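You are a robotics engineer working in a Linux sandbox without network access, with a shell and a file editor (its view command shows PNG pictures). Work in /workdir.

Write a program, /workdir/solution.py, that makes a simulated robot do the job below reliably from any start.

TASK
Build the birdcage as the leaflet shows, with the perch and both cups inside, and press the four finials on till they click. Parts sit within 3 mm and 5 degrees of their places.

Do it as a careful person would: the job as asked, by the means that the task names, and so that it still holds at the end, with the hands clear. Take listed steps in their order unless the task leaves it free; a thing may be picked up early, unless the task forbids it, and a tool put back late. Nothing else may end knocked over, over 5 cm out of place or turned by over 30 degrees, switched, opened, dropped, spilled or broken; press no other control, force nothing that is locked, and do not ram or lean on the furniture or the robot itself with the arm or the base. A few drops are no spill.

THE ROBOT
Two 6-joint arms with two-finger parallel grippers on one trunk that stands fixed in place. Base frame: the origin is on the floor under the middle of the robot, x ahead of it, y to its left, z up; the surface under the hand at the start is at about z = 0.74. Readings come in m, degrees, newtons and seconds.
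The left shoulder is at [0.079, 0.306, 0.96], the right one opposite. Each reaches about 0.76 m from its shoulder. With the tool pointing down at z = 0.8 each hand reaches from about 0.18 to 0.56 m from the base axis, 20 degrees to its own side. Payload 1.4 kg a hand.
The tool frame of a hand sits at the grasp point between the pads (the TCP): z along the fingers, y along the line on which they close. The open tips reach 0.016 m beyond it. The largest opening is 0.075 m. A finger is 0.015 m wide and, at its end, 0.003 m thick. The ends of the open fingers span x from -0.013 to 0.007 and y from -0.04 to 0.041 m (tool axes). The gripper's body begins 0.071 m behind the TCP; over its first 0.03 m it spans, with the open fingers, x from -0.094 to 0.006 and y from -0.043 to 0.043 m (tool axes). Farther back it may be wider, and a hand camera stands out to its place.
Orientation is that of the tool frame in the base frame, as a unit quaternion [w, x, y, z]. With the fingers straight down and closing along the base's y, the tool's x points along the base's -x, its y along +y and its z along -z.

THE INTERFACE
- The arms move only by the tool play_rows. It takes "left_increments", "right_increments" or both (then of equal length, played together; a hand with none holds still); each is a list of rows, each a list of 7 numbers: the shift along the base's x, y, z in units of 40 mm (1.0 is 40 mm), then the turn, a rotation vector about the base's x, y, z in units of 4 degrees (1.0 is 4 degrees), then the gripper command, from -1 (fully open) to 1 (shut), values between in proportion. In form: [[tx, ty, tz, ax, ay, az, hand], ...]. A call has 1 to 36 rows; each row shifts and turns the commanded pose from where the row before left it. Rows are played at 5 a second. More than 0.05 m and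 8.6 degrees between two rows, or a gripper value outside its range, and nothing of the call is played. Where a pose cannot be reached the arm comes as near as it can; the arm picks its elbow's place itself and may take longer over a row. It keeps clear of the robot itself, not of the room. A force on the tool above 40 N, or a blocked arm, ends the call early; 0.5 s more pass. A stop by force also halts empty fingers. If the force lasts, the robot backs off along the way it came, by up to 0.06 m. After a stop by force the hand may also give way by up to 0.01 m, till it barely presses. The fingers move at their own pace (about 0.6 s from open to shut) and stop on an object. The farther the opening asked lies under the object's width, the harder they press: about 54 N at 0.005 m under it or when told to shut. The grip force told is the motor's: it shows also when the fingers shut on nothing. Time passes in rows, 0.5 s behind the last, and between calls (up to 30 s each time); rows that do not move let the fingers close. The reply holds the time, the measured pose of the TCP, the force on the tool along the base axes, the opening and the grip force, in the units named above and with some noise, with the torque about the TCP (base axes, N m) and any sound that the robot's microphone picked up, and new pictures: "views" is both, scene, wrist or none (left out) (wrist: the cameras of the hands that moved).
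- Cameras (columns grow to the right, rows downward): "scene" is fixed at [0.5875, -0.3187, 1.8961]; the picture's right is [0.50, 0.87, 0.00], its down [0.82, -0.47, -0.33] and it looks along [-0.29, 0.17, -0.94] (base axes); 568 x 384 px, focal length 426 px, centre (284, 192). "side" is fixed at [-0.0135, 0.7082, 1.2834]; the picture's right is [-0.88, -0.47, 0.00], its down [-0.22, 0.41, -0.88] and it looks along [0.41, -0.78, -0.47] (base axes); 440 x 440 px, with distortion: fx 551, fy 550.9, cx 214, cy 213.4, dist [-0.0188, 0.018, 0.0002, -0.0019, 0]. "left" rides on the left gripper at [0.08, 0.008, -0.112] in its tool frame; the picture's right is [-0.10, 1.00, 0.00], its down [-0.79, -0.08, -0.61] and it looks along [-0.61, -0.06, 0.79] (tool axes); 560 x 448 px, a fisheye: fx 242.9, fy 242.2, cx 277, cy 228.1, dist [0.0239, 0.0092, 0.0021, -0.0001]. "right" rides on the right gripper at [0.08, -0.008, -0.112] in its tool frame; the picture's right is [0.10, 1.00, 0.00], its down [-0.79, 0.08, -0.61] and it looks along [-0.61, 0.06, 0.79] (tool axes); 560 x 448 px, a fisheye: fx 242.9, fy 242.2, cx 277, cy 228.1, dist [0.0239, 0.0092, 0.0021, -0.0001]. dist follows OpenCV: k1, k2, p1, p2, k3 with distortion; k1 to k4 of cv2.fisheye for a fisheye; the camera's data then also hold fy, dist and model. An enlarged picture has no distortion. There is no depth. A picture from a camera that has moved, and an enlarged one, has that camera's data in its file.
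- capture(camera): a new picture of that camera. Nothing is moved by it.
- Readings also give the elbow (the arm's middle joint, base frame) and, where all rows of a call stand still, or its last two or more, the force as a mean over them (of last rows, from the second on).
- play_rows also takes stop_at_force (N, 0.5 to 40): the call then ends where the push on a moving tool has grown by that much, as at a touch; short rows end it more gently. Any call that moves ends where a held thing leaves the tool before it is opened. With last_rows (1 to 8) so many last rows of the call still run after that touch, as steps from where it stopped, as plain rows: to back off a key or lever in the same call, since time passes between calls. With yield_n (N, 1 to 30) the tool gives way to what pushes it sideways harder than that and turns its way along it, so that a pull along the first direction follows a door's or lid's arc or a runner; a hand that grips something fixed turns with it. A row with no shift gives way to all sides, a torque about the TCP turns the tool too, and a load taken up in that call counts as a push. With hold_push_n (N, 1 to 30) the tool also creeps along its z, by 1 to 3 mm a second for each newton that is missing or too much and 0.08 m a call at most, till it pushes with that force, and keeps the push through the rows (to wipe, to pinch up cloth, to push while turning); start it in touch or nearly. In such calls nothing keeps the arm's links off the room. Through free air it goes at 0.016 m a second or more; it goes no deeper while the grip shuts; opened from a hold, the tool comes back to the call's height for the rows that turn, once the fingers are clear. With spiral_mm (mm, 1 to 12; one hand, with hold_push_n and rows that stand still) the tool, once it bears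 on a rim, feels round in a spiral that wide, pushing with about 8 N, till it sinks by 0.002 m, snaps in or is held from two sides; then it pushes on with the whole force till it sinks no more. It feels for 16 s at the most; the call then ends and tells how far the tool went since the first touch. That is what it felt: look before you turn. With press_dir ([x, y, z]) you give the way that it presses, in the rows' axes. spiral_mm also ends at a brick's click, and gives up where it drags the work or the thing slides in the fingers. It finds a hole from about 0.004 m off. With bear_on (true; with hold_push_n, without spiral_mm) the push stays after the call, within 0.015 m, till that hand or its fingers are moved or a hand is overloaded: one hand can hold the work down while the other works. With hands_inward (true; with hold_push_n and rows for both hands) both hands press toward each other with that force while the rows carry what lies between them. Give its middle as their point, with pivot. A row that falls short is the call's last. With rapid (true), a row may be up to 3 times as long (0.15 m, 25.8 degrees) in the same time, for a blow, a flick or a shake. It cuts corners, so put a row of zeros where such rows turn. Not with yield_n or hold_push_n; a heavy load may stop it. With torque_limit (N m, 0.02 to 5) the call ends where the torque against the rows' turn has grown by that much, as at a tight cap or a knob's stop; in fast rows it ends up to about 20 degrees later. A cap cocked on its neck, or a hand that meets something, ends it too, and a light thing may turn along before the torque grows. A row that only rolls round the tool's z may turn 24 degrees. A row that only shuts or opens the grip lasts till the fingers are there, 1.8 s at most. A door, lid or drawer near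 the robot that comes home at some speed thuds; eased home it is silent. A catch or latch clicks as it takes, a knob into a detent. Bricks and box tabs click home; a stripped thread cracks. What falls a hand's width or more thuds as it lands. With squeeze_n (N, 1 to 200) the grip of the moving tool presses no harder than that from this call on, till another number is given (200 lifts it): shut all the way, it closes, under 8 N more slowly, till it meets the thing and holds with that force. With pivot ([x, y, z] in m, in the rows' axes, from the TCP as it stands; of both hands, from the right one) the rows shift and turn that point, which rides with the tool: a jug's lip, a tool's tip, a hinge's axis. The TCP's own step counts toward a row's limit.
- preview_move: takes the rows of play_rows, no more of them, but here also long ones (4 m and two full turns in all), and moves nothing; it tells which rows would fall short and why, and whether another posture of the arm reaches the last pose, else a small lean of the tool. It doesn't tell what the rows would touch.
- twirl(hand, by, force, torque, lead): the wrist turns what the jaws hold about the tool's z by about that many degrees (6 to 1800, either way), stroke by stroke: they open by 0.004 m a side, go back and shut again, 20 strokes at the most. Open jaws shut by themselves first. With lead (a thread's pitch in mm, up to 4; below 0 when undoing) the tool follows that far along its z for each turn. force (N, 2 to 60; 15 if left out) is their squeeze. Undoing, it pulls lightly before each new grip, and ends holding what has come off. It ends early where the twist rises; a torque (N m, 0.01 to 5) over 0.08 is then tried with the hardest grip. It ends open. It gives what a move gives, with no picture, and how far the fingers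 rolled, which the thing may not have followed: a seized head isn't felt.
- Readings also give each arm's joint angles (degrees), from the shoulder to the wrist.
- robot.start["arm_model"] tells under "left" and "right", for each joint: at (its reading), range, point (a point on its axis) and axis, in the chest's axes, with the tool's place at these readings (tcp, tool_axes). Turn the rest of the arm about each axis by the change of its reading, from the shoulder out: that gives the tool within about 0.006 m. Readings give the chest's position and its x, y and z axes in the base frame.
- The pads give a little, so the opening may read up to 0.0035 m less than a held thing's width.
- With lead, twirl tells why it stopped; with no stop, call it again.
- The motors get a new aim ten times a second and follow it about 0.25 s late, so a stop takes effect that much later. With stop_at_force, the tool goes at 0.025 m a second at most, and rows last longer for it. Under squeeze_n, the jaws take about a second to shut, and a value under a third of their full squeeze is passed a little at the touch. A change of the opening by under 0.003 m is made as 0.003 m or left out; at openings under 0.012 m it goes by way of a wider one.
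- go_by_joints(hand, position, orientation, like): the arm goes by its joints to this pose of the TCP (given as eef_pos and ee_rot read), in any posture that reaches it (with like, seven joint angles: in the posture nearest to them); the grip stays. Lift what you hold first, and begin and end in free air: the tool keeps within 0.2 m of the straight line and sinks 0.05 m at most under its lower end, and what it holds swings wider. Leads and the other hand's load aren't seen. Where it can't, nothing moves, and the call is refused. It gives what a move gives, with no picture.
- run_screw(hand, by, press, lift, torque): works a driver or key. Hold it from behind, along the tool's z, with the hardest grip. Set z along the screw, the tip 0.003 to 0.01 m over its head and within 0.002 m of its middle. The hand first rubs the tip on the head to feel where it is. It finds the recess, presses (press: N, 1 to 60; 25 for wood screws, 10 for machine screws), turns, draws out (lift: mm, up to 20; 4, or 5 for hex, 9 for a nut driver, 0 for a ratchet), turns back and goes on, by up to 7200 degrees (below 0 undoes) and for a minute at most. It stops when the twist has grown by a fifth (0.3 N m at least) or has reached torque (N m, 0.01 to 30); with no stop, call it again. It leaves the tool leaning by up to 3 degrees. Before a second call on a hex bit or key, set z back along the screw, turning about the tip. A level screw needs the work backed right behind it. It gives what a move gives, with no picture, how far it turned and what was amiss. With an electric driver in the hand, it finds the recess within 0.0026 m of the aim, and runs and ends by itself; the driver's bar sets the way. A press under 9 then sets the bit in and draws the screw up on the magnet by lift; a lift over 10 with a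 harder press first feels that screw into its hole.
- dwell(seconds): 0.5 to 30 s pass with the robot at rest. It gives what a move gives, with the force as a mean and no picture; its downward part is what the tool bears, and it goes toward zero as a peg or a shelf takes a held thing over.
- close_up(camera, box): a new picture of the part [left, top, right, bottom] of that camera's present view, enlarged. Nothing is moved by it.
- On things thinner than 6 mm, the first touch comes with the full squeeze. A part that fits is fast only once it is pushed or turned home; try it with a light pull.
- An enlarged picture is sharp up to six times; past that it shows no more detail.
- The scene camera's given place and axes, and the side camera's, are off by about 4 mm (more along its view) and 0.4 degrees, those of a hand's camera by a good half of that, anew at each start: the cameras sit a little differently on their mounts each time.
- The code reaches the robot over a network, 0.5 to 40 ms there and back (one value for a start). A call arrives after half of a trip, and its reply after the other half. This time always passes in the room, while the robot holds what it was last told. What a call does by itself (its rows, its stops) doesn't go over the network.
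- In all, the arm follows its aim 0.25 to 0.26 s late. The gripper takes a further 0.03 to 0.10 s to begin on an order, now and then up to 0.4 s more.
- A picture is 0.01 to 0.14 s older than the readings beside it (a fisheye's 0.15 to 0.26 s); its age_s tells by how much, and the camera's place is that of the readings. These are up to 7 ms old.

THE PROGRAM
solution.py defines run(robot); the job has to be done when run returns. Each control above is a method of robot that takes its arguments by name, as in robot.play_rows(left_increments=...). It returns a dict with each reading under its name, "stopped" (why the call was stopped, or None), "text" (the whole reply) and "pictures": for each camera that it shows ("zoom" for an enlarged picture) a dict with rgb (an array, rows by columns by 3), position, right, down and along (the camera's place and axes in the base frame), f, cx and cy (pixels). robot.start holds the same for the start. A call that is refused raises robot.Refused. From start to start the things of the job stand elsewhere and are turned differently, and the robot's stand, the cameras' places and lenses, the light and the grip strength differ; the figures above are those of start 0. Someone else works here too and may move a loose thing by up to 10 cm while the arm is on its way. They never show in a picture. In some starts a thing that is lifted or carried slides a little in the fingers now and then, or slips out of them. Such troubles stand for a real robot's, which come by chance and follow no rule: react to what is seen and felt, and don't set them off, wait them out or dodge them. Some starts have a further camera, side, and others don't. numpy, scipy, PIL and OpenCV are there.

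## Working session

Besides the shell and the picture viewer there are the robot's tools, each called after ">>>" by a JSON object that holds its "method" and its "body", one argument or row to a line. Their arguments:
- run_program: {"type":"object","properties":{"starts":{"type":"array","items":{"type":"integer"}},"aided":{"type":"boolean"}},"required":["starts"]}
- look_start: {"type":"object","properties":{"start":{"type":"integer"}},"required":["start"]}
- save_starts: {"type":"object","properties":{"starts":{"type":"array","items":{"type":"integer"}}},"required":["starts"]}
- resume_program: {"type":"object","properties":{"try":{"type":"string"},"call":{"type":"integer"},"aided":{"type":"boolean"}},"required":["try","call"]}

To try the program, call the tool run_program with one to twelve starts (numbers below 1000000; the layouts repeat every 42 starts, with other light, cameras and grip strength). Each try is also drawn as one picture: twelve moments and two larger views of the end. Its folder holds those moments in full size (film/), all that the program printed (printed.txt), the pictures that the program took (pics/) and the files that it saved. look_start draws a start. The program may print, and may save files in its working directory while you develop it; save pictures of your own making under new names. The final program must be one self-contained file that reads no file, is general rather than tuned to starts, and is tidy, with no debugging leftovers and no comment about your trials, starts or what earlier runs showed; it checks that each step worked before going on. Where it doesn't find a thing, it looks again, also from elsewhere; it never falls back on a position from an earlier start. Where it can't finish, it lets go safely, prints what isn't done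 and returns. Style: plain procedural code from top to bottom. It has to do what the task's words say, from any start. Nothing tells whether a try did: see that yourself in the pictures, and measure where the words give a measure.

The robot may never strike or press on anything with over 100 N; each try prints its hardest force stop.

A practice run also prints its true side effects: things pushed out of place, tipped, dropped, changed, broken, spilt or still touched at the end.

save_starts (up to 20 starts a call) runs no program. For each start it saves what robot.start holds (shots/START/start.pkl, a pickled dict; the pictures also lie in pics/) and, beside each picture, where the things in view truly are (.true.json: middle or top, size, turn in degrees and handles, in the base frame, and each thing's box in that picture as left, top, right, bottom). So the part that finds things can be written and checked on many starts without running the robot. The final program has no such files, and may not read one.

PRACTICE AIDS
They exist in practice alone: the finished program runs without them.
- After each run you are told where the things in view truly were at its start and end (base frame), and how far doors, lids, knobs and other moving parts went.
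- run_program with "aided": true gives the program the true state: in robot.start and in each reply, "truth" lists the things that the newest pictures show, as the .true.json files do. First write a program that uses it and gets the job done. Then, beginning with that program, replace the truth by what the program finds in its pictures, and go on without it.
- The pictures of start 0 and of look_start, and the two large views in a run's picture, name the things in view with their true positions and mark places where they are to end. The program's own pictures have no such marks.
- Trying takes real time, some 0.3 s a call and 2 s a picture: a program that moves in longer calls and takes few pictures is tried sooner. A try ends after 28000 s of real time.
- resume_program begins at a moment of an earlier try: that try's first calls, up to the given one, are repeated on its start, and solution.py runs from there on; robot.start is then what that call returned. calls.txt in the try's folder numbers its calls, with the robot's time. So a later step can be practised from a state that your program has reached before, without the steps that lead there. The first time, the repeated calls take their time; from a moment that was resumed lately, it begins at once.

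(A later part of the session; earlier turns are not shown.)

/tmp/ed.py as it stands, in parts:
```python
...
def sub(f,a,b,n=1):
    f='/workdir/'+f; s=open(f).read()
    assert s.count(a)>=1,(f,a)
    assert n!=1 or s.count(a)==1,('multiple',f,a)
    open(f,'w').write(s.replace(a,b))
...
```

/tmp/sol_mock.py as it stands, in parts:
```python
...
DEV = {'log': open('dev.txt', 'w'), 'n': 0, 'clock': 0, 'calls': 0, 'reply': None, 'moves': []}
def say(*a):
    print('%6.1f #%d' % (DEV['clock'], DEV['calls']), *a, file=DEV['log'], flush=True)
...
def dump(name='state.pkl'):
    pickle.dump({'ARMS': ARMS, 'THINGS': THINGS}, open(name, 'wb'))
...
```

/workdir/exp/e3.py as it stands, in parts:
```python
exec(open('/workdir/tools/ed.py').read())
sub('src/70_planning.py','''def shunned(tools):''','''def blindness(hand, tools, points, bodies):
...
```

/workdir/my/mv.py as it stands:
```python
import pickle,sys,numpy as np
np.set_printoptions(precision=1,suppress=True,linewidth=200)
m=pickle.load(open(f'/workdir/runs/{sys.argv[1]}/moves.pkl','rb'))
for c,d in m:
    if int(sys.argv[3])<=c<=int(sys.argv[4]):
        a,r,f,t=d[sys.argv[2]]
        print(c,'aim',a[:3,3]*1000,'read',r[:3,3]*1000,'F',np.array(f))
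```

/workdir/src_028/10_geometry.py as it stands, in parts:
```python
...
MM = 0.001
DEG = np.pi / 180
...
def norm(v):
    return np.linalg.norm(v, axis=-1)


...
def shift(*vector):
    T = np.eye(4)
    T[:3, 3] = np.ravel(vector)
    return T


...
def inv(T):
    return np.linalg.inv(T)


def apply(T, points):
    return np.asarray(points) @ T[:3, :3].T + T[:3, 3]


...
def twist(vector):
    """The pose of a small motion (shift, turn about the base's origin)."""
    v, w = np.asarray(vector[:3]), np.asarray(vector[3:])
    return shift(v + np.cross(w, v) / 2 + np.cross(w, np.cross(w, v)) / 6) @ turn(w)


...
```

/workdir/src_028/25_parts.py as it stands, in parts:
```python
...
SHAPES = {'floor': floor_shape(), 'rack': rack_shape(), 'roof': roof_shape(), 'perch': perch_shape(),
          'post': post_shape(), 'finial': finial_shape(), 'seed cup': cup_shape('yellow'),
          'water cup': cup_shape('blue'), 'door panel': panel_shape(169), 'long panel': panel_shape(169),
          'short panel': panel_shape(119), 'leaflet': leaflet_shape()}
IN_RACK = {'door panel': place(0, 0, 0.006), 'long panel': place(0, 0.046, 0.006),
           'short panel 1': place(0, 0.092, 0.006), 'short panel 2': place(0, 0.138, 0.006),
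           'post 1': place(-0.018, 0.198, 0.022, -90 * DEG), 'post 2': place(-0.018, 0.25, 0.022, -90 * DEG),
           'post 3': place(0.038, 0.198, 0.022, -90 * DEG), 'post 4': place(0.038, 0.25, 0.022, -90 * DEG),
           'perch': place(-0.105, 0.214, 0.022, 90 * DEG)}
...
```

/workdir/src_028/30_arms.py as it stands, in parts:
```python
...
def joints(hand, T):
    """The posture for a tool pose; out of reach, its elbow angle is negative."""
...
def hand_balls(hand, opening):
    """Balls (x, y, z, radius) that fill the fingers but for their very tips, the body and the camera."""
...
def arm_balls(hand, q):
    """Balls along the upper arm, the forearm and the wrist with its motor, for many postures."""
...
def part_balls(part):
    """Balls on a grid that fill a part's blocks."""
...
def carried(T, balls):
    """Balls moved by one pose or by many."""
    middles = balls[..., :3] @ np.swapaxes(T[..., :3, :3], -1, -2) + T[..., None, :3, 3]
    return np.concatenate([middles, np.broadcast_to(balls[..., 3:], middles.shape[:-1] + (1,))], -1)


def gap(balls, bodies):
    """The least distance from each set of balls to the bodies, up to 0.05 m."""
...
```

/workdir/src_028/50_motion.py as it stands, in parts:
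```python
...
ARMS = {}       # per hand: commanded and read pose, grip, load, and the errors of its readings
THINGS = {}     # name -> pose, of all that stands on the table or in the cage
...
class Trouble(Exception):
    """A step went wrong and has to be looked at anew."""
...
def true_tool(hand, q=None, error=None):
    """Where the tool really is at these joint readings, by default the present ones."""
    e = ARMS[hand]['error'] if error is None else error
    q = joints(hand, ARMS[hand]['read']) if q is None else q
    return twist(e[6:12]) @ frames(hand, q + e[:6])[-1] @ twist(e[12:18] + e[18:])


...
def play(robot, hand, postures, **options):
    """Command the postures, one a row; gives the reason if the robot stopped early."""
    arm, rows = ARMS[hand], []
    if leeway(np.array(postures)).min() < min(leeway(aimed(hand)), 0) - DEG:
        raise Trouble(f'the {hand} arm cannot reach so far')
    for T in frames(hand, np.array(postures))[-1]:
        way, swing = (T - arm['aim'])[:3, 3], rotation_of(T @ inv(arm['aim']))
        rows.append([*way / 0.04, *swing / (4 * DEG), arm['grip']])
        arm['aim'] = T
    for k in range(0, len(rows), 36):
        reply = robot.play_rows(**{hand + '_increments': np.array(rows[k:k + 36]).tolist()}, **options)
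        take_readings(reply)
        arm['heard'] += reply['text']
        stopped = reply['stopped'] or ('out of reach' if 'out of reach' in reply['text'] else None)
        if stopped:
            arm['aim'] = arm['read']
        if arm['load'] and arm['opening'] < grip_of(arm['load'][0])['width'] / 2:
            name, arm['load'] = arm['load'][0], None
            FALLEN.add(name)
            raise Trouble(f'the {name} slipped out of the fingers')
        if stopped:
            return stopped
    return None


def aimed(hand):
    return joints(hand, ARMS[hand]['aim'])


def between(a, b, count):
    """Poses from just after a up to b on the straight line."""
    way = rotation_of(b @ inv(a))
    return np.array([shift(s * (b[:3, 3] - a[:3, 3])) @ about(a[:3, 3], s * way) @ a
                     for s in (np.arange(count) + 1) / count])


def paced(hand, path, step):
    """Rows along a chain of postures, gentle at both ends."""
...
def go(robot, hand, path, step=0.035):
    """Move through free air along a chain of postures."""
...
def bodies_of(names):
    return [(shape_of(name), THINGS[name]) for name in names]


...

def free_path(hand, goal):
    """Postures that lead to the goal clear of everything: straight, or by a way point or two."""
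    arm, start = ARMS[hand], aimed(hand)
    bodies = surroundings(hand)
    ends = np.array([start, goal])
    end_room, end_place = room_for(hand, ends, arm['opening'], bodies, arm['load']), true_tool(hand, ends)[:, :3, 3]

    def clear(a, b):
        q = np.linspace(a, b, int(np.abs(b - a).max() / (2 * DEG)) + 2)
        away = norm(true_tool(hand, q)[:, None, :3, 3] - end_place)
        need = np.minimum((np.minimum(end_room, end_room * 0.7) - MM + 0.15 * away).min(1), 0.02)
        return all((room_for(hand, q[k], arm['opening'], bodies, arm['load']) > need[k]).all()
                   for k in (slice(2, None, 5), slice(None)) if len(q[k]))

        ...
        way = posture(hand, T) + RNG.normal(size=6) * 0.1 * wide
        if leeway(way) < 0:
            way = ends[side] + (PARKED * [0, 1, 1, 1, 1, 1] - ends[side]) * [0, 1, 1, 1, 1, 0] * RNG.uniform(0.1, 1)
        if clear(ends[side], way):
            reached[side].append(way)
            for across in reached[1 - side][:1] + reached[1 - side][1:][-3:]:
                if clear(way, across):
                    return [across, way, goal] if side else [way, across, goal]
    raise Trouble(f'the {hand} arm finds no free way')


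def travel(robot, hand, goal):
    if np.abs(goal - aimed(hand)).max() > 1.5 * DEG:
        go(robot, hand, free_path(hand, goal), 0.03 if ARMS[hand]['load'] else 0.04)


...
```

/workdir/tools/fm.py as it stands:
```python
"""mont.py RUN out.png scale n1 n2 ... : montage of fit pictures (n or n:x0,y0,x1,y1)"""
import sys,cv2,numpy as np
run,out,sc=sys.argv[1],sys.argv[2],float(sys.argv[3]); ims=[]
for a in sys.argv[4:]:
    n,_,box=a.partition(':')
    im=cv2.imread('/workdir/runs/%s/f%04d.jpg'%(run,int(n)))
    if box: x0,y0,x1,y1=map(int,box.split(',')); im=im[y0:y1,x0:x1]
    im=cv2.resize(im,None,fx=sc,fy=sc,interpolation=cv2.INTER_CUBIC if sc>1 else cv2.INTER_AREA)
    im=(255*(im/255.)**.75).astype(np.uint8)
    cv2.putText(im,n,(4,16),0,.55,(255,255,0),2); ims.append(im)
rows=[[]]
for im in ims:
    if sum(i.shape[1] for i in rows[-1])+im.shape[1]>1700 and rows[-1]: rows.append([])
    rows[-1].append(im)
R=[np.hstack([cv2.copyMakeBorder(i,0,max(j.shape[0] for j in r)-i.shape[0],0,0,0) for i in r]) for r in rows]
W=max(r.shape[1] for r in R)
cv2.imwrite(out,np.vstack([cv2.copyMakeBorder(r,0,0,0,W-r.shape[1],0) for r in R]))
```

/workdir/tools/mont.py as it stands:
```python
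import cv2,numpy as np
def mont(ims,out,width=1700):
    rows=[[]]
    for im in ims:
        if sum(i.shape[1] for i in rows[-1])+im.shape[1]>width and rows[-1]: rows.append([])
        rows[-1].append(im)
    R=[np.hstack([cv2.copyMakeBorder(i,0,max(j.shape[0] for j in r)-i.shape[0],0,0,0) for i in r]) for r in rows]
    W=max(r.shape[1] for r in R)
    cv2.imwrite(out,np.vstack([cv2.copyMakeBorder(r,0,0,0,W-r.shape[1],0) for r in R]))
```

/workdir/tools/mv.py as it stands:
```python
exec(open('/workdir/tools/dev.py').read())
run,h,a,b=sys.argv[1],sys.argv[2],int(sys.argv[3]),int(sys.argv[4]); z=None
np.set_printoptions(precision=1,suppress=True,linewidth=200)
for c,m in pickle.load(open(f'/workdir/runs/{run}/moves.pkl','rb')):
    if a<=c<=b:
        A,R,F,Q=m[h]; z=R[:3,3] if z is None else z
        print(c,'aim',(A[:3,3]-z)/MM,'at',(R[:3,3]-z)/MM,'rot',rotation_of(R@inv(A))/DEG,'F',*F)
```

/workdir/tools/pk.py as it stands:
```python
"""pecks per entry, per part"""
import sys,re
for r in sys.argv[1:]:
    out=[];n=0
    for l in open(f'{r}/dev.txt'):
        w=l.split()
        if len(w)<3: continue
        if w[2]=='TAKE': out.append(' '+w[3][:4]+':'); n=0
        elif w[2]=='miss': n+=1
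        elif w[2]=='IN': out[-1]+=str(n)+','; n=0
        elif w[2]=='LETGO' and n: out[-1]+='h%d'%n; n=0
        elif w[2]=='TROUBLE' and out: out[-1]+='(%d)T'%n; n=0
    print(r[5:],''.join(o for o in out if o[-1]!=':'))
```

```bash
cd /workdir && python3 tools/fm.py 028_start140 my/t.png 0.9 347 350 353 355 357 372; python3 my/mv.py 028_start140 left 459 500; sed -n '464,470p' runs/028_start140/calls.txt
```

```text
460 aim [436.4 213.  919.1] read [436.5 214.6 919.5] F [0.6 0.2 1. ]
462 aim [437.1 214.7 891.4] read [437.  215.1 893. ] F [ 0.5  0.3 -0.2]
464 aim [437.3 214.5 869.3] read [436.7 214.  869.8] F [0. 0. 1.]
465 aim [437.1 214.4 869.4] read [436.5 214.1 869.6] F [0.2 0.4 1.5]
466 aim [437.1 214.5 904.4] read [439.1 214.7 902.3] F [ 0.2  0.8 -0.8]
467 aim [ 248.7 -162.9  914. ] read [333.2  47.8 978.3] F [1.6 0.4 1.6]
468 aim [ 248.7 -162.9  914. ] read [ 249.6 -162.8  914.2] F [ 0.6 -3.7  0.6]
470 aim [ 245.6 -159.   910.3] read [ 246.5 -159.6  908.4] F [ 1.7 -8.9  1.3]
471 aim [ 245.8 -159.2  906.4] read [ 245.9 -159.9  906. ] F [ 0.6 -1.9  0.1]
472 aim [ 245.8 -159.2  903.1] read [ 245.8 -159.2  902.5] F [ 1.1 -2.4 -0.2]
473 aim [ 245.8 -159.2  899.7] read [ 244.7 -159.3  899. ] F [-0.2  1.7  0.1]
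474 aim [ 245.7 -159.2  896.3] read [ 245.4 -158.9  895.5] F [ 0.9 -1.3  0. ]
475 aim [ 245.7 -159.3  893. ] read [ 246.  -159.2  893.4] F [0.1 0.2 0.7]
476 aim [ 245.7 -159.3  889.6] read [ 246.1 -158.9  889. ] F [-0.2 -2.3  0.9]
477 aim [ 245.6 -159.3  886.2] read [ 245.  -159.   885.8] F [ 0.3 -0.9  0.6]
478 aim [ 245.6 -159.3  882.9] read [ 244.8 -158.7  882.9] F [ 0.1 -0.3  0. ]
479 aim [ 245.6 -159.3  879.5] read [ 244.6 -158.9  878.7] F [ 0.7 -3.2  1.4]
480 aim [ 245.5 -159.4  876.1] read [ 245.6 -159.4  876.8] F [1.  0.5 1.3]
481 aim [ 245.5 -159.4  872.8] read [ 246.  -159.2  873.6] F [-0.4  0.4  0.6]
483 aim [ 246.5 -158.9  972.8] read [ 246.1 -158.3  972.8] F [-1.1  5.  -1.6]
484 aim [ 248.2 -164.9  913.4] read [ 248.4 -163.9  912.8] F [ 1.  -8.1 -0.5]
486 aim [ 246.2 -158.9  907.7] read [ 245.9 -157.4  906. ] F [ 2.4 -7.6 -0.2]
487 aim [ 246.1 -158.6  903.9] read [ 246.2 -158.3  903.5] F [ 0.2  3.6 -1.6]
488 aim [ 246.  -158.6  900.5] read [ 246.8 -158.3  900.5] F [-1.   3.8 -1.3]
489 aim [ 246.  -158.6  897.2] read [ 247.1 -157.6  896.9] F [ 0.2 -1.4 -0.8]
490 aim [ 246.  -158.6  893.8] read [ 246.3 -158.7  895.4] F [-0.9  2.2  0.4]
491 aim [ 245.9 -158.6  890.4] read [ 245.7 -158.6  890.2] F [ 0.7 -1.   1.2]
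492 aim [ 245.9 -158.6  887.1] read [ 246.4 -157.8  887.2] F [ 1.  -1.9  0. ]
493 aim [ 245.9 -158.6  883.7] read [ 247.1 -158.1  884. ] F [-1.3  6.9 -0.6]
494 aim [ 245.8 -158.7  880.3] read [ 246.6 -157.9  880.7] F [ 0.4 -1.6  0.1]
495 aim [ 245.8 -158.7  877. ] read [ 246.9 -157.7  876.9] F [ 1.2 -2.4  0. ]
496 aim [ 245.8 -158.7  873.6] read [ 247.5 -158.3  874.3] F [-0.4  0.3  1.1]
497 aim [ 245.7 -158.7  870.3] read [ 247.5 -158.   870.7] F [0.1 0.2 0.5]
499 aim [ 246.8 -158.4  970.3] read [ 248.1 -158.9  970.2] F [-1.5  4.  -2.2]
500 aim [ 248.5 -164.7  912.9] read [ 249.1 -163.6  910.9] F [ 1.5 -7.3  0.9]
464 624.8 s play_rows
465 625.7 s play_rows
466 627.4 s play_rows
467 639.5 s play_rows
468 643.5 s play_rows
469 643.5 s capture
470 645.9 s play_rows
```

View /workdir/my/t.png

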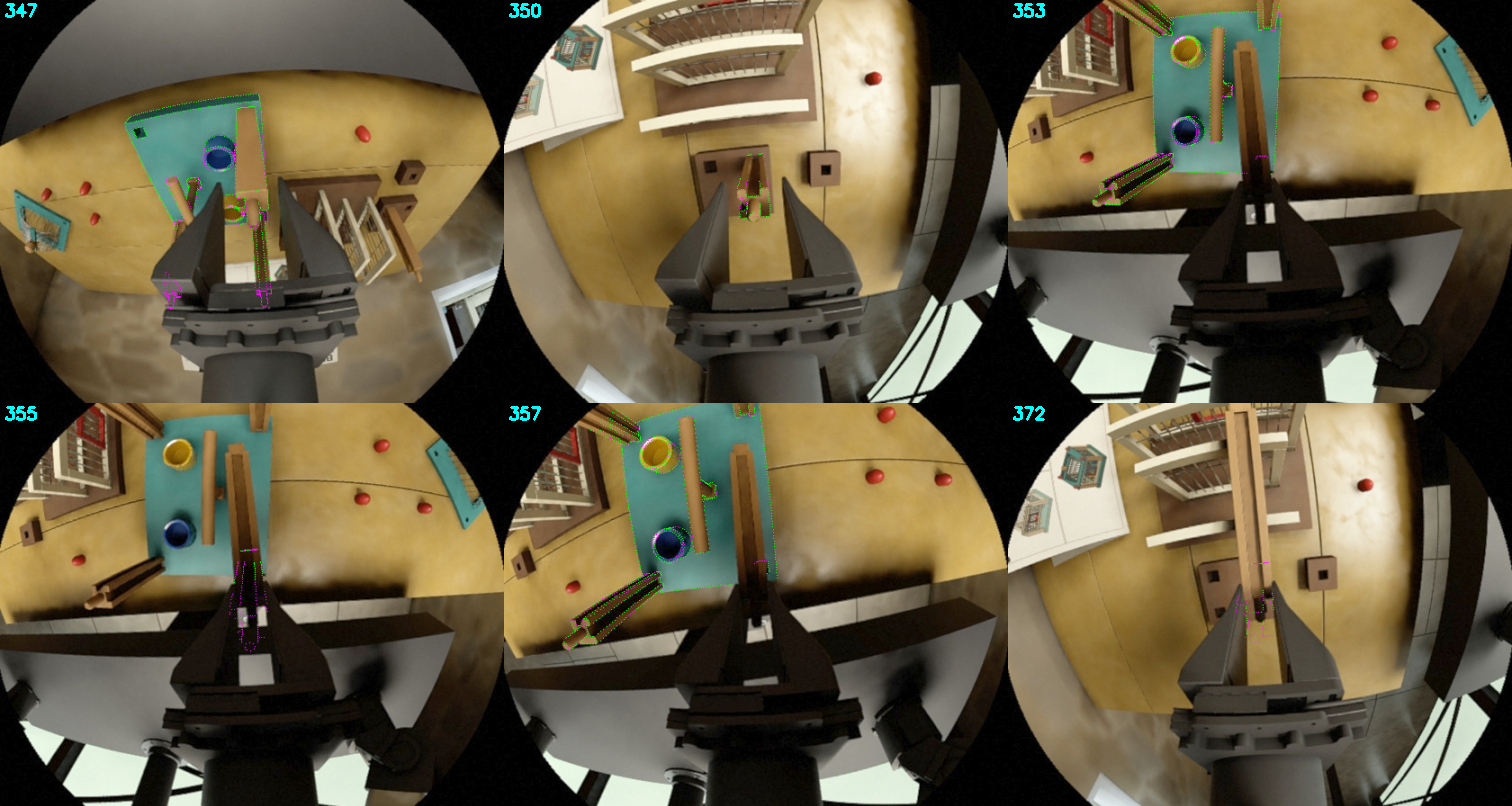

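```bash
cd /workdir && cat src/30_arms.py | sed -n 50,128p; cat > my/p140.py <<'E'
exec(open('/workdir/tools/dev.py').read())
import pickle
np.set_printoptions(precision=1,suppress=True,linewidth=200)
ck=pickle.load(open('/workdir/runs/028_start140/ck459.pkl','rb'))
for k,v in ck.items():
    if k in globals() and k!='NOTES': globals()[k].clear(); (globals()[k].update if isinstance(v,(dict,set)) else globals()[k].extend)(v)
m=dict(pickle.load(open('/workdir/runs/028_start140/moves.pkl','rb')))
q=[joints('left',m[c]['left'][1]) for c in (466,467,468)]
for x in q: print(x/DEG)
T0=THINGS.pop('post 1'); held=inv(true_tool('left',joints('left',m[465]['left'][1])))@T0
print(held)
for a,b in ((q[0],q[2]),(q[0],q[1]),(q[1],q[2])):
  print()
  for qq in np.linspace(a,b,13):
    T=true_tool('left',qq); L=T@held
    balls=carried(L,part_balls(SHAPES['post']))
    g={n:gap(balls,bodies_of([n]))/MM for n in THINGS}
    g2={n:gap(carried(shift(-.018*Z)@L,part_balls(SHAPES['post'])),bodies_of([n]))/MM for n in THINGS}
    h={n:min(gap(carried(T,hand_balls('left',.02)),bodies_of([n])),gap(carried(twist(ARMS['left']['error'][6:12]),arm_balls('left',qq+ARMS['left']['error'][:6])),bodies_of([n])))/MM for n in THINGS}
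    f=lambda g:'%s %.0f'%(min(g,key=g.get),min(g.values()))
    print(T[:3,3]/MM,'end',apply(L,(0,0,-.016))/MM,'load',f(g),'| slid',f(g2),'| arm',f(h))
E
python3 my/p140.py
```

```text
    """How far a posture is from the joints' limits."""
    return np.minimum(q - LOWEST, HIGHEST - q).min(-1)


def pointing(yaw, tilt=0.0):
    """The tool pointing down, with its camera looking toward yaw and its fingers tilted that way."""
    return turn(yaw * Z) @ turn(-tilt * Y) @ np.diag([-1.0, 1, -1, 1])


def hand_balls(hand, opening):
    """Balls (x, y, z, radius) that fill the fingers but for their very tips, the body and the camera."""
    rows = [(6, 2, -10, 4, 3), (0, 2.7, -15, 4, 3), (-9, 3.5, -20, 3, 3), (-19, 5, -25, 1, 3),
            (-32, 8, -36, -2, 3), (-46, 11, -62, -5, 4), (-62, 13, -80, -7, 4)]
    balls = [(x, side * (opening / MM / 2 + r), z, r) for z, r, back, front, count in rows
             for x in np.linspace(back, front, count) for side in (1, -1)]
    balls += [(x, y, -85, 17) for x in (-78, -44, -10) for y in (-28, 0, 28)]
    balls += [(-44, 0, -110, 38), (-44, 0, -140, 42), (-44, 0, -170, 50)]
    balls += [(78, 8 * SIDE[hand], -118, 23), (50, 0, -128, 14), (20, 0, -128, 14)]
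    return np.array(balls) * MM


def arm_balls(hand, q):
    """Balls along the upper arm, the forearm and the wrist with its motor, for many postures."""
    links = frames(hand, q)
    f = [T[..., :3, 3] for T in links]
    middles = [f[a] + s * (f[a + 1] - f[a]) for a in (1, 2) for s in (0.25, 0.5, 0.75, 1)] + [(f[3] + f[4]) / 2]
    middles += [f[4] - out * links[3][..., :3, 0] for out in (0.05, 0.082)]
    radii = np.broadcast_to([[0.05]] * 9 + [[0.042]] * 2, np.shape(q)[:-1] + (11, 1))
    return np.concatenate([np.stack(middles, -2), radii], -1)


def part_balls(part):
    """Balls on a grid that fill a part's blocks."""
    balls = []
    for low, high in part['blocks']:
        r = min((high - low).min() / 2, 0.01)
        lines = [np.linspace(a + r, b - r, int(np.ceil((b - a - 2 * r) / 0.022 - 1e-6)) + 1) for a, b in zip(low, high)]
        balls += [(*middle, r) for middle in itertools.product(*lines)]
    return np.array(balls)


def carried(T, balls):
    """Balls moved by one pose or by many."""
    middles = balls[..., :3] @ np.swapaxes(T[..., :3, :3], -1, -2) + T[..., None, :3, 3]
    return np.concatenate([middles, np.broadcast_to(balls[..., 3:], middles.shape[:-1] + (1,))], -1)


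def gap(balls, bodies):
    """The least distance from each set of balls to the bodies, up to 0.05 m."""
    flat = balls.reshape(-1, 4)
    result = np.full(len(flat), 0.05)
    for part, T in bodies:
        local = (flat[:, :3] - T[:3, 3]) @ T[:3, :3]
        for low, high in part['blocks']:
            out = np.maximum(low - local, local - high)
            far = out.max(1)
            near = np.nonzero(far - flat[:, 3] < result)[0]
            distance = norm(np.maximum(out[near], 0)) + np.minimum(far[near], 0) - flat[near, 3]
            result[near] = np.minimum(result[near], distance)
    return result.reshape(balls.shape[:-1]).min(-1)


def bulk(*blocks):
    part = shape()
    for low, high in blocks:
        box(part, low, high)
    return finish(part, *blocks)


TABLE_TOP = (bulk(((-500, -2000, 0), (2000, 2000, TABLE / MM))), np.eye(4))
TRUNK = (bulk(((-150, -440, 807), (169, 440, 877)), ((-60, -45, 880), (50, 45, 1400))), np.eye(4))
SHOULDERS = (bulk(*[((-10, y - 65, 880), (130, y + 65, 1010)) for y in (-300, 300)]), np.eye(4))
PLATFORM = (bulk(((-150, -430, 810), (168, 430, 875))), np.eye(4))
ARM_BULK = {1: bulk(((-45, -50, -40), (45, 50, 300))), 2: bulk(((-100, -50, -40), (40, 50, 285))),
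            3: bulk(((-108, -35, 40), (40, 35, 108))),
            6: bulk(((-94, -50, -215), (6, 50, -50)), ((0, -25, -140), (95, 25, -100)),
                    ((-40, -25, -50), (6, 25, 14)))}      # by the index of the frame that carries it


[  0.2  29.   90.1  63.9 -15.5 -88.6]
[-53.3   4.6 105.   45.6  11.3  55.1]
[-76.9  51.2  49.3  78.1  13.1 104.1]
[[ 1.   0.   0.3 -0. ]
 [ 0.  -1.  -0.   0. ]
 [ 0.3  0.  -1.   0.1]
 [ 0.   0.   0.   1. ]]

[439.1 219.1 904.2] end [438.5 221.6 778.7] load rack 17 | slid rack -1 | arm leaflet 50
[426.4 183.6 902.5] end [436.8 189.1 777.6] load short panel 2 12 | slid rack 8 | arm short panel 2 24
[412.1 153.  900.4] end [432.6 156.6 776.6] load short panel 2 -9 | slid short panel 2 -9 | arm short panel 2 16
[398.  126.4 898.2] end [426.2 124.3 775.9] load short panel 1 -4 | slid short panel 1 -4 | arm short panel 1 17
[385.6 102.2 896.4] end [417.7  91.9 775.5] load short panel 1 2 | slid rack -1 | arm short panel 1 13
[375.3  78.5 895.5] end [407.   59.4 775.5] load long panel -14 | slid long panel -14 | arm long panel 14
[366.5  53.1 895.6] end [393.8  26.4 776.1] load door panel -6 | slid door panel -6 | arm long panel 14
[357.9  24.4 897. ] end [377.9  -7.  777.2] load door panel -2 | slid door panel -2 | arm door panel 16
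[347.3  -8.6 899.6] end [358.6 -40.8 778.8] load floor 15 | slid floor -3 | arm door panel 31
[332.3 -45.8 903. ] end [335.3 -74.5 780.8] load seed cup 11 | slid floor -1 | arm leaflet 50
[310.6 -86.3 906.9] end [ 307.7 -107.7  783.3] load perch 4 | slid floor 1 | arm leaflet 50
[ 280.4 -128.   911. ] end [ 275.2 -139.6  786.1] load perch -1 | slid perch -1 | arm leaflet 50
[ 240.4 -168.2  914.5] end [ 237.8 -169.1  789.1] load floor 25 | slid floor 7 | arm leaflet 50

[439.1 219.1 904.2] end [438.5 221.6 778.7] load rack 17 | slid rack -1 | arm leaflet 50
[424.5 196.  908.3] end [436.6 201.9 783.5] load rack 22 | slid rack 4 | arm short panel 2 36
[409.5 176.5 911.8] end [434.1 182.4 788.8] load short panel 2 5 | slid short panel 2 5 | arm short panel 2 31
[395.1 160.3 914.9] end [431.  163.2 794.7] load short panel 2 -13 | slid short panel 2 -13 | arm short panel 2 32
[381.9 146.7 918.1] end [427.5 143.9 801.2] load short panel 2 1 | slid short panel 2 0 | arm short panel 2 35
[370.6 135.1 921.8] end [423.5 124.6 808.4] load short panel 1 -2 | slid short panel 1 -2 | arm short panel 2 43
[361.4 124.5 926.3] end [418.9 105.2 816.5] load short panel 1 -11 | slid short panel 1 -11 | arm leaflet 50
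[354. 114. 932.] end [413.6  85.4 825.3] load short panel 1 6 | slid short panel 1 6 | arm leaflet 50
[348.2 102.9 939.1] end [407.4  65.3 835.1] load long panel -10 | slid long panel -10 | arm leaflet 50
[343.2  90.5 947.9] end [400.1  44.8 845.7] load long panel 1 | slid long panel -6 | arm leaflet 50
[338.4  76.4 958.2] end [391.5  24.  857.3] load door panel -7 | slid door panel -7 | arm leaflet 50
[332.8  60.4 970.3] end [381.3   3.  869.7] load door panel 6 | slid door panel -5 | arm leaflet 50
[325.5  42.6 983.7] end [369.2 -18.  882.9] load door panel 30 | slid door panel 20 | arm leaflet 50

[325.5  42.6 983.7] end [369.2 -18.  882.9] load door panel 30 | slid door panel 20 | arm leaflet 50
[325.5  24.  983.7] end [363.3 -34.4 879.3] load post 3 36 | slid door panel 35 | arm leaflet 50
[324.3   5.  982.6] end [356.5 -50.5 874.8] load post 3 43 | slid post 3 43 | arm leaflet 50
[322.  -14.2 980.5] end [348.7 -66.2 869.4] load leaflet 50 | slid leaflet 50 | arm leaflet 50
[318.3 -33.3 977.2] end [339.8 -81.3 863.3] load perch 46 | slid perch 35 | arm leaflet 50
[313.3 -52.4 972.9] end [330.1 -95.8 856.3] load perch 32 | slid perch 19 | arm leaflet 50
[306.9 -71.2 967.5] end [ 319.3 -109.5  848.7] load perch 19 | slid perch 3 | arm leaflet 50
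[299.1 -89.5 961.1] end [ 307.7 -122.3  840.2] load perch 10 | slid perch -8 | arm leaflet 50
[ 290.  -107.1  953.6] end [ 295.2 -134.1  831.2] load perch 3 | slid perch -1 | arm leaflet 50
[ 279.5 -124.   945.2] end [ 281.8 -144.8  821.4] load perch 9 | slid perch 4 | arm leaflet 50
[ 267.7 -139.9  935.9] end [ 267.8 -154.3  811.2] load perch 15 | slid perch 14 | arm leaflet 50
[ 254.7 -154.7  925.6] end [ 253.1 -162.4  800.3] load perch 27 | slid floor 18 | arm leaflet 50
[ 240.4 -168.2  914.5] end [ 237.8 -169.1  789.1] load floor 25 | slid floor 7 | arm leaflet 50
```

```bash
cd /workdir && python3 - <<'E'
exec(open('/workdir/tools/ed.py').read())
f='src/50_motion.py'
sub(f,'''def free_path(hand, goal):
    """Postures that lead to the goal clear of everything: straight, or by a way point or two."""''','''def free_path(hand, goal, margin):
    """Postures that lead to the goal, straight or by a way point or two; None if none are found.

    They keep a margin to everything, which may shrink toward the ends."""''')
sub(f,"- MM + 0.15 * away).min(1), 0.02)","- MM + 7.5 * margin * away).min(1), margin)")
sub(f,'''    raise Trouble(f'the {hand} arm finds no free way')


def travel(robot, hand, goal):
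    if np.abs(goal - aimed(hand)).max() > 1.5 * DEG:
        go(robot, hand, free_path(hand, goal), 0.03 if ARMS[hand]['load'] else 0.04)
''','''    return None


def travel(robot, hand, goal):
    """Go to a posture by the roomiest way, coming to rest at its corners."""
    if np.abs(goal - aimed(hand)).max() < 1.5 * DEG:
        return
    margins = (0.048, 0.04, 0.03, 0.02) if ARMS[hand]['load'] else (0.03, 0.02)
    path = next(filter(None, (free_path(hand, goal, margin) for margin in margins)), None)
    if not path:
        raise Trouble(f'the {hand} arm finds no free way')
    for corner in path:
        go(robot, hand, [corner], 0.03 if ARMS[hand]['load'] else 0.04)
''')
s=open('/workdir/tools/devtail.py').read()
if 'PATH' not in s:
    s+='''_fp = free_path
def free_path(hand, goal, margin):
    t = time.process_time(); p = _fp(hand, goal, margin); DEV['pt'] = DEV.get('pt', 0) + time.process_time() - t
    if p:
        if ARMS[hand]['load'] or margin < .03: say('PATH', ARMS[hand]['load'] and ARMS[hand]['load'][0], margin, len(p), '%.1fs' % DEV['pt'], 'rows', sum(len(paced(hand, [a, b], .03)) for a, b in zip([aimed(hand)] + p, p)))
        DEV.setdefault('paths', []).append([DEV['calls'], hand, aimed(hand)] + p); pickle.dump(DEV['paths'], open('paths.pkl', 'wb')); DEV['pt'] = 0
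    return p
'''
    open('/workdir/tools/devtail.py','w').write(s)
E
tools/build.sh dev "" && export OMP_NUM_THREADS=1 OPENBLAS_NUM_THREADS=1 && cp solution.py /tmp/sol_mock.py && (timeout 500 python3 tools/mock.py -v 14 > my/m14.txt 2>&1 & timeout 500 python3 tools/mock.py -v 7 > my/m7.txt 2>&1; wait); for n in 14 7; do grep "PATH\|clock\|TROUBLE" my/m$n.txt | cut -c6- | tr '\n' ';'; echo; done
```

```text
2252 solution.py
finial 1 0.048 3 0.0s rows 40;finial 2 0.048 3 0.1s rows 22;finial 3 0.048 3 0.0s rows 22;finial 4 0.048 3 0.1s rows 33;floor 0.048 3 0.4s rows 26;seed cup 0.048 3 0.0s rows 23;water cup 0.048 3 0.0s rows 19;perch 0.048 3 0.3s rows 34;post 2 0.048 3 1.0s rows 50;post 4 0.04 3 2.5s rows 33;post 1 0.04 3 4.3s rows 57;post 3 0.048 3 0.2s rows 28;long panel 0.03 3 7.1s rows 23;short panel 1 0.048 3 1.2s rows 37;short panel 2 0.048 3 0.2s rows 29;door panel 0.048 3 0.7s rows 27;roof 0.048 3 0.3s rows 34;finial 1 0.048 3 0.1s rows 24;finial 2 0.048 3 0.2s rows 33;finial 3 0.048 3 0.0s rows 23;finial 4 0.048 3 0.1s rows 29; 833.3999999999962 calls 767 cpu 86;
finial 1 0.048 3 0.0s rows 32;finial 1 0.048 3 0.0s rows 21;finial 2 0.048 3 0.0s rows 36;finial 3 0.048 3 0.1s rows 29;finial 4 0.048 3 0.0s rows 22;seed cup 0.048 3 0.1s rows 19;floor 0.048 3 0.6s rows 26;seed cup 0.048 3 0.3s rows 19;water cup 0.048 3 0.0s rows 25;perch 0.048 3 0.2s rows 29;post 1 0.03 3 5.5s rows 39;post 2 0.048 3 2.3s rows 50;post 4 0.048 3 0.9s rows 34;post 3 0.04 3 4.3s rows 26;long panel 0.03 3 7.4s rows 18;short panel 1 0.048 3 0.2s rows 29;short panel 2 0.048 3 0.1s rows 28;door panel 0.048 3 0.6s rows 27;roof 0.048 3 0.3s rows 35;finial 1 0.048 3 0.0s rows 24;finial 2 0.048 3 0.0s rows 19;finial 3 0.048 3 0.2s rows 25;finial 4 0.048 3 0.1s rows 36; 883.7999999999956 calls 813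 cpu 68;
```

```bash
cd /workdir && python3 - <<'E'
exec(open('/workdir/tools/ed.py').read())
f='src/50_motion.py'
sub(f,'''    """Go to a posture by the roomiest way, coming to rest at its corners."""
    if np.abs(goal - aimed(hand)).max() < 1.5 * DEG:
        return
    margins = (0.048, 0.04, 0.03, 0.02) if ARMS[hand]['load'] else (0.03, 0.02)
''','''    """Go to a posture by a roomy way, resting at its corners; big loads, which may sag and swing, get more room."""
    load = ARMS[hand]['load']
    if np.abs(goal - aimed(hand)).max() < 1.5 * DEG:
        return
    margins = (0.048, 0.04, 0.03, 0.02) if load and load[0] in [*IN_RACK, 'roof'] else (0.03, 0.02)
''')
sub(f,"go(robot, hand, [corner], 0.03 if ARMS[hand]['load'] else 0.04)","go(robot, hand, [corner], 0.03 if load else 0.04)")
E
tools/build.sh && python3 tools/lint.py; tools/build.sh dev "" && tools/mockall.sh 0 1 2 4 | cut -c1-250; rm -rf src_029; cp -r src src_029
```

```text
2123 solution.py
unused top: ['run']
grip_of shadows {'lift'}
search_by_hand shadows {'spot'}
triple blanks 0 ends ' PLACED))\n    withdraw(robot)\n'
2253 solution.py
start 0: clock 862.2999999999959 calls 793 cpu 65 takes 22 [320. -60. 740.]/0 
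start 1: clock 837.2999999999961 calls 770 cpu 72 takes 21 [320.  -0. 740.]/0 
start 2: clock 902.6999999999953 calls 818 cpu 77 takes 22 [300. 100. 740.]/-90 
start 4: clock 887.8999999999965 calls 819 cpu 113 takes 24 [ 320. -100.  740.]/0 post 2:2.4 
```

>>> {"method": "run_program", "body": {
  "starts": [182,126,127,128]
}}

```text
start 182: the program ran to its end; ended at 1262 s after 981 calls; force stops 0; side effects: none; picture: runs/029_start182/film.png
truly, at the start (base frame, m): cage floor middle [0.438, -0.126, 0.752], turned -88.0 degrees; grooved post middle [0.437, 0.271, 0.829], turned -90.0 degrees; grooved post middle [0.493, 0.271, 0.829], turned -90.0 degrees; grooved post middle [0.437, 0.219, 0.829], turned -90.0 degrees; grooved post middle [0.493, 0.219, 0.829], turned -90.0 degrees; perch middle [0.35, 0.235, 0.787], turned -90.0 degrees; seed cup middle [0.561, -0.066, 0.756], turned 155.0 degrees; water cup middle [0.511, -0.358, 0.756], turned -50.0 degrees; short panel middle [0.455, 0.159, 0.81], turned 0.0 degrees; short panel middle [0.455, 0.113, 0.81], turned 0.0 degrees; long plain panel middle [0.455, 0.067, 0.81], turned 0.0 degrees; door panel middle [0.455, 0.021, 0.81], turned 0.0 degrees; cage roof middle [0.418, -0.582, 0.78], turned -51.0 degrees; finial middle [0.457, -0.298, 0.749], turned -84.0 degrees; finial middle [0.301, -0.142, 0.749], turned -83.0 degrees; finial middle [0.339, -0.275, 0.749], turned 25.0 degrees
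truly, at the end (base frame, m): cage floor middle [0.323, -0.098, 0.752], turned -180.0 degrees; grooved post middle [0.413, -0.163, 0.831], turned 90.0 degrees; grooved post middle [0.413, -0.033, 0.831], turned -180.0 degrees; grooved post middle [0.233, -0.164, 0.831], turned 0.0 degrees; grooved post middle [0.233, -0.033, 0.831], turned -90.0 degrees; perch middle [0.323, -0.117, 0.789], turned 0.0 degrees; seed cup middle [0.373, -0.071, 0.772], turned -145.0 degrees; water cup middle [0.273, -0.07, 0.772], turned 118.0 degrees; short panel middle [0.232, -0.099, 0.828], turned -90.0 degrees; short panel middle [0.413, -0.099, 0.828], turned 90.0 degrees; long plain panel middle [0.323, -0.164, 0.828], turned 0.0 degrees; door panel middle [0.323, -0.033, 0.828], turned 0.0 degrees; cage roof middle [0.322, -0.098, 0.935], turned 0.0 degrees; finial middle [0.413, -0.163, 0.915], turned -165.0 degrees; finial middle [0.232, -0.164, 0.915], turned 151.0 degrees; finial middle [0.233, -0.033, 0.915], turned 18.0 degrees
clock 1262.1 calls 981 cpu 246

start 126: the program ran to its end; ended at 1190 s after 936 calls; force stops 0; side effects: none; picture: runs/029_start126/film.png
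truly, at the start (base frame, m): cage floor middle [0.375, -0.081, 0.752], turned -94.0 degrees; grooved post middle [0.387, 0.321, 0.829], turned -90.0 degrees; grooved post middle [0.443, 0.321, 0.829], turned -90.0 degrees; grooved post middle [0.387, 0.269, 0.829], turned -90.0 degrees; grooved post middle [0.443, 0.269, 0.829], turned -90.0 degrees; perch middle [0.3, 0.285, 0.787], turned -90.0 degrees; seed cup middle [0.319, -0.301, 0.756], turned 80.0 degrees; water cup middle [0.399, -0.358, 0.756], turned 116.0 degrees; short panel middle [0.405, 0.209, 0.81], turned 0.0 degrees; short panel middle [0.405, 0.163, 0.81], turned 0.0 degrees; long plain panel middle [0.405, 0.117, 0.81], turned 0.0 degrees; door panel middle [0.405, 0.071, 0.81], turned 0.0 degrees; cage roof middle [0.396, -0.565, 0.78], turned -132.0 degrees; finial middle [0.478, -0.261, 0.749], turned 177.0 degrees; finial middle [0.25, -0.095, 0.749], turned 70.0 degrees; finial middle [0.417, -0.287, 0.749], turned -1.0 degrees
truly, at the end (base frame, m): cage floor middle [0.322, -0.045, 0.752], turned 0.0 degrees; grooved post middle [0.412, -0.111, 0.831], turned 90.0 degrees; grooved post middle [0.412, 0.019, 0.831], turned 180.0 degrees; grooved post middle [0.231, -0.11, 0.831], turned 0.0 degrees; grooved post middle [0.232, 0.02, 0.831], turned -90.0 degrees; perch middle [0.322, -0.028, 0.789], turned 180.0 degrees; seed cup middle [0.271, -0.074, 0.772], turned 81.0 degrees; water cup middle [0.371, -0.074, 0.772], turned 116.0 degrees; short panel middle [0.412, -0.046, 0.828], turned -90.0 degrees; short panel middle [0.232, -0.044, 0.828], turned -90.0 degrees; long plain panel middle [0.323, 0.02, 0.828], turned 0.0 degrees; door panel middle [0.322, -0.11, 0.828],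 turned 0.0 degrees; cage roof middle [0.322, -0.045, 0.935], turned 0.0 degrees; finial middle [0.412, -0.111, 0.915], turned -75.0 degrees; finial middle [0.413, 0.019, 0.915], turned -19.0 degrees; finial middle [0.231, -0.11, 0.915], turned -122.0 degrees
clock 1190.1 calls 936 cpu 214

start 127: the program ran to its end; ended at 1212 s after 930 calls; force stops 0; side effects: none; picture: runs/029_start127/film.png
truly, at the start (base frame, m): cage floor middle [0.443, -0.057, 0.752], turned 53.0 degrees; grooved post middle [0.387, 0.371, 0.829], turned -90.0 degrees; grooved post middle [0.443, 0.371, 0.829], turned -90.0 degrees; grooved post middle [0.387, 0.319, 0.829], turned -90.0 degrees; grooved post middle [0.443, 0.319, 0.829], turned -90.0 degrees; perch middle [0.3, 0.335, 0.787], turned -90.0 degrees; seed cup middle [0.246, -0.209, 0.756], turned 92.0 degrees; water cup middle [0.458, -0.286, 0.756], turned -42.0 degrees; short panel middle [0.405, 0.259, 0.81], turned 0.0 degrees; short panel middle [0.405, 0.213, 0.81], turned 0.0 degrees; long plain panel middle [0.405, 0.167, 0.81], turned 0.0 degrees; door panel middle [0.405, 0.121, 0.81], turned 0.0 degrees; cage roof middle [0.478, -0.464, 0.78], turned -160.0 degrees; finial middle [0.37, -0.304, 0.749], turned 87.0 degrees; finial middle [0.367, -0.222, 0.749], turned 95.0 degrees; finial middle [0.228, -0.04, 0.749], turned 15.0 degrees
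truly, at the end (base frame, m): cage floor middle [0.318, -0.003, 0.752], turned 0.0 degrees; grooved post middle [0.408, -0.068, 0.831], turned 90.0 degrees; grooved post middle [0.229, 0.063, 0.831], turned -90.0 degrees; grooved post middle [0.228, -0.068, 0.831], turned 0.0 degrees; grooved post middle [0.409, 0.062, 0.831], turned 180.0 degrees; perch middle [0.318, 0.015, 0.789], turned 180.0 degrees; seed cup middle [0.268, -0.031, 0.772], turned 92.0 degrees; water cup middle [0.368, -0.032, 0.772], turned -42.0 degrees; short panel middle [0.408, -0.003, 0.828], turned -90.0 degrees; short panel middle [0.228, -0.002, 0.828], turned -90.0 degrees; long plain panel middle [0.319, 0.062, 0.828], turned 0.0 degrees; door panel middle [0.319, -0.068, 0.828], turned 0.0 degrees; cage roof middle [0.319, -0.003, 0.935], turned 0.0 degrees; finial middle [0.408, -0.068, 0.915], turned -165.0 degrees; finial middle [0.409, 0.062, 0.915], turned 165.0 degrees; finial middle [0.229, 0.063, 0.915], turned -49.0 degrees
clock 1212.2 calls 930 cpu 224

start 128: the program ran to its end; ended at 1198 s after 940 calls; force stops 0; side effects: none; picture: runs/029_start128/film.png
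truly, at the start (base frame, m): cage floor middle [0.533, 0.015, 0.752], turned -158.0 degrees; grooved post middle [0.487, 0.421, 0.829], turned -90.0 degrees; grooved post middle [0.543, 0.421, 0.829], turned -90.0 degrees; grooved post middle [0.487, 0.369, 0.829], turned -90.0 degrees; grooved post middle [0.543, 0.369, 0.829], turned -90.0 degrees; perch middle [0.4, 0.385, 0.787], turned -90.0 degrees; seed cup middle [0.567, -0.174, 0.756], turned -155.0 degrees; water cup middle [0.295, -0.091, 0.756], turned -116.0 degrees; short panel middle [0.505, 0.309, 0.81], turned 0.0 degrees; short panel middle [0.505, 0.263, 0.81], turned 0.0 degrees; long plain panel middle [0.505, 0.217, 0.81], turned 0.0 degrees; door panel middle [0.505, 0.171, 0.81], turned 0.0 degrees; cage roof middle [0.376, -0.412, 0.78], turned 72.0 degrees; finial middle [0.37, -0.117, 0.749], turned -55.0 degrees; finial middle [0.444, -0.261, 0.749], turned -94.0 degrees; finial middle [0.505, -0.24, 0.749], turned -146.0 degrees
truly, at the end (base frame, m): cage floor middle [0.308, 0.098, 0.752], turned -90.0 degrees; grooved post middle [0.373, 0.008, 0.831], turned 90.0 degrees; grooved post middle [0.373, 0.188, 0.831], turned -180.0 degrees; grooved post middle [0.243, 0.007, 0.831], turned 0.0 degrees; grooved post middle [0.243, 0.188, 0.831], turned -90.0 degrees; perch middle [0.326, 0.098, 0.789], turned 90.0 degrees; seed cup middle [0.28, 0.148, 0.772], turned -81.0 degrees; water cup middle [0.28, 0.048, 0.772], turned -147.0 degrees; short panel middle [0.309, 0.008, 0.828], turned 0.0 degrees; short panel middle [0.308, 0.188, 0.828], turned 0.0 degrees; long plain panel middle [0.373, 0.098, 0.828], turned -90.0 degrees; door panel middle [0.243, 0.098, 0.828], turned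 -90.0 degrees; cage roof middle [0.308, 0.098, 0.935], turned 90.0 degrees; finial middle [0.373, 0.188, 0.915], turned 17.0 degrees; finial middle [0.243, 0.188, 0.915], turned -178.0 degrees; finial middle [0.243, 0.007, 0.915], turned 118.0 degrees
clock 1197.8 calls 940 cpu 222
```

```bash
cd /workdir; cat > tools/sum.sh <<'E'
#!/bin/bash
cd /workdir; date; python3 tools/pk.py runs/$1_*
for r in runs/$1_*; do echo "== $r clicks $(grep -c 'CLICK True' $r/dev.txt)"; grep "TROUBLE\|!!\|CRASH" $r/dev.txt | grep -v "heard: snap\|None \['head pan[^']*'\]$" | cut -c1-130 | head -${2:-12}
grep SLID $r/dev.txt | python3 -c "
import sys,re
for l in sys.stdin:
    v=[float(x) for x in re.findall(r'-?\d+\.\d*',l.split('[')[1])]
    if sum(x*x for x in v)>64: print(l.strip()[:110])"
done
python3 - $1 <<'P'
import pickle,glob,numpy as np,sys
for r in sorted(glob.glob('/workdir/runs/%s_start*'%sys.argv[1])):
    try: m=pickle.load(open(r+'/moves.pkl','rb'))
    except Exception as e: continue
    big=[(c,h,np.round(np.linalg.norm(d[h][2]))) for c,d in m for h in d if np.linalg.norm(d[h][2])>20]
    out=[];last=-9
    for c,h,f in big:
        if c-last>3: out.append([c,h[0],f])
        else: out[-1][2]=max(out[-1][2],f)
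        last=c
    print(r[-8:],'forces',' '.join('%d%s:%d'%tuple(o) for o in out))
P
E
chmod +x tools/sum.sh; tools/sum.sh 029
```

```text
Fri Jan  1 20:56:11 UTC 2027
029_start126  seed:1, wate:2, perc:1, post:1, post:4, post:1, post:1, long:2,2, shor:2,2, shor:2,2, door:2,2, roof:2,2,2,2,h1 fini:1, fini:1, fini:1, fini:2,
029_start127  seed:1, wate:2, perc:1, post:2, post:2, post:1, post:1, long:2,2, shor:2,2, shor:4,2, door:2,2, roof:2,2,2,2,h1 fini:1, fini:1, fini:1, fini:1,
029_start128  seed:2, wate:1, perc:2, post:1, post:1, post:1, post:1, long:2,2, shor:2,2, shor:2,2, door:2,2, roof:2,2,2,2,h1 fini:2, fini:1, fini:2, fini:1,
029_start182  fini:(0)T seed:1, wate:2, perc:2, post:1, post:3, post:2, post:1, long:2,2, shor:2,2, shor:2,2, door:2,2, roof:2,2,2,2,h1 fini:1, fini:1, fini:1, fini:1,
== runs/029_start126 clicks 4
== runs/029_start127 clicks 4
== runs/029_start128 clicks 4
== runs/029_start182 clicks 4
  97.3 #34 TROUBLE the finial 1 is not where it was
start126 forces 793r:20 837r:21 882r:24
start127 forces 67r:23 832r:21 878l:21 924r:21
start128 forces 934l:22
start182 forces 927r:23 975r:24
```

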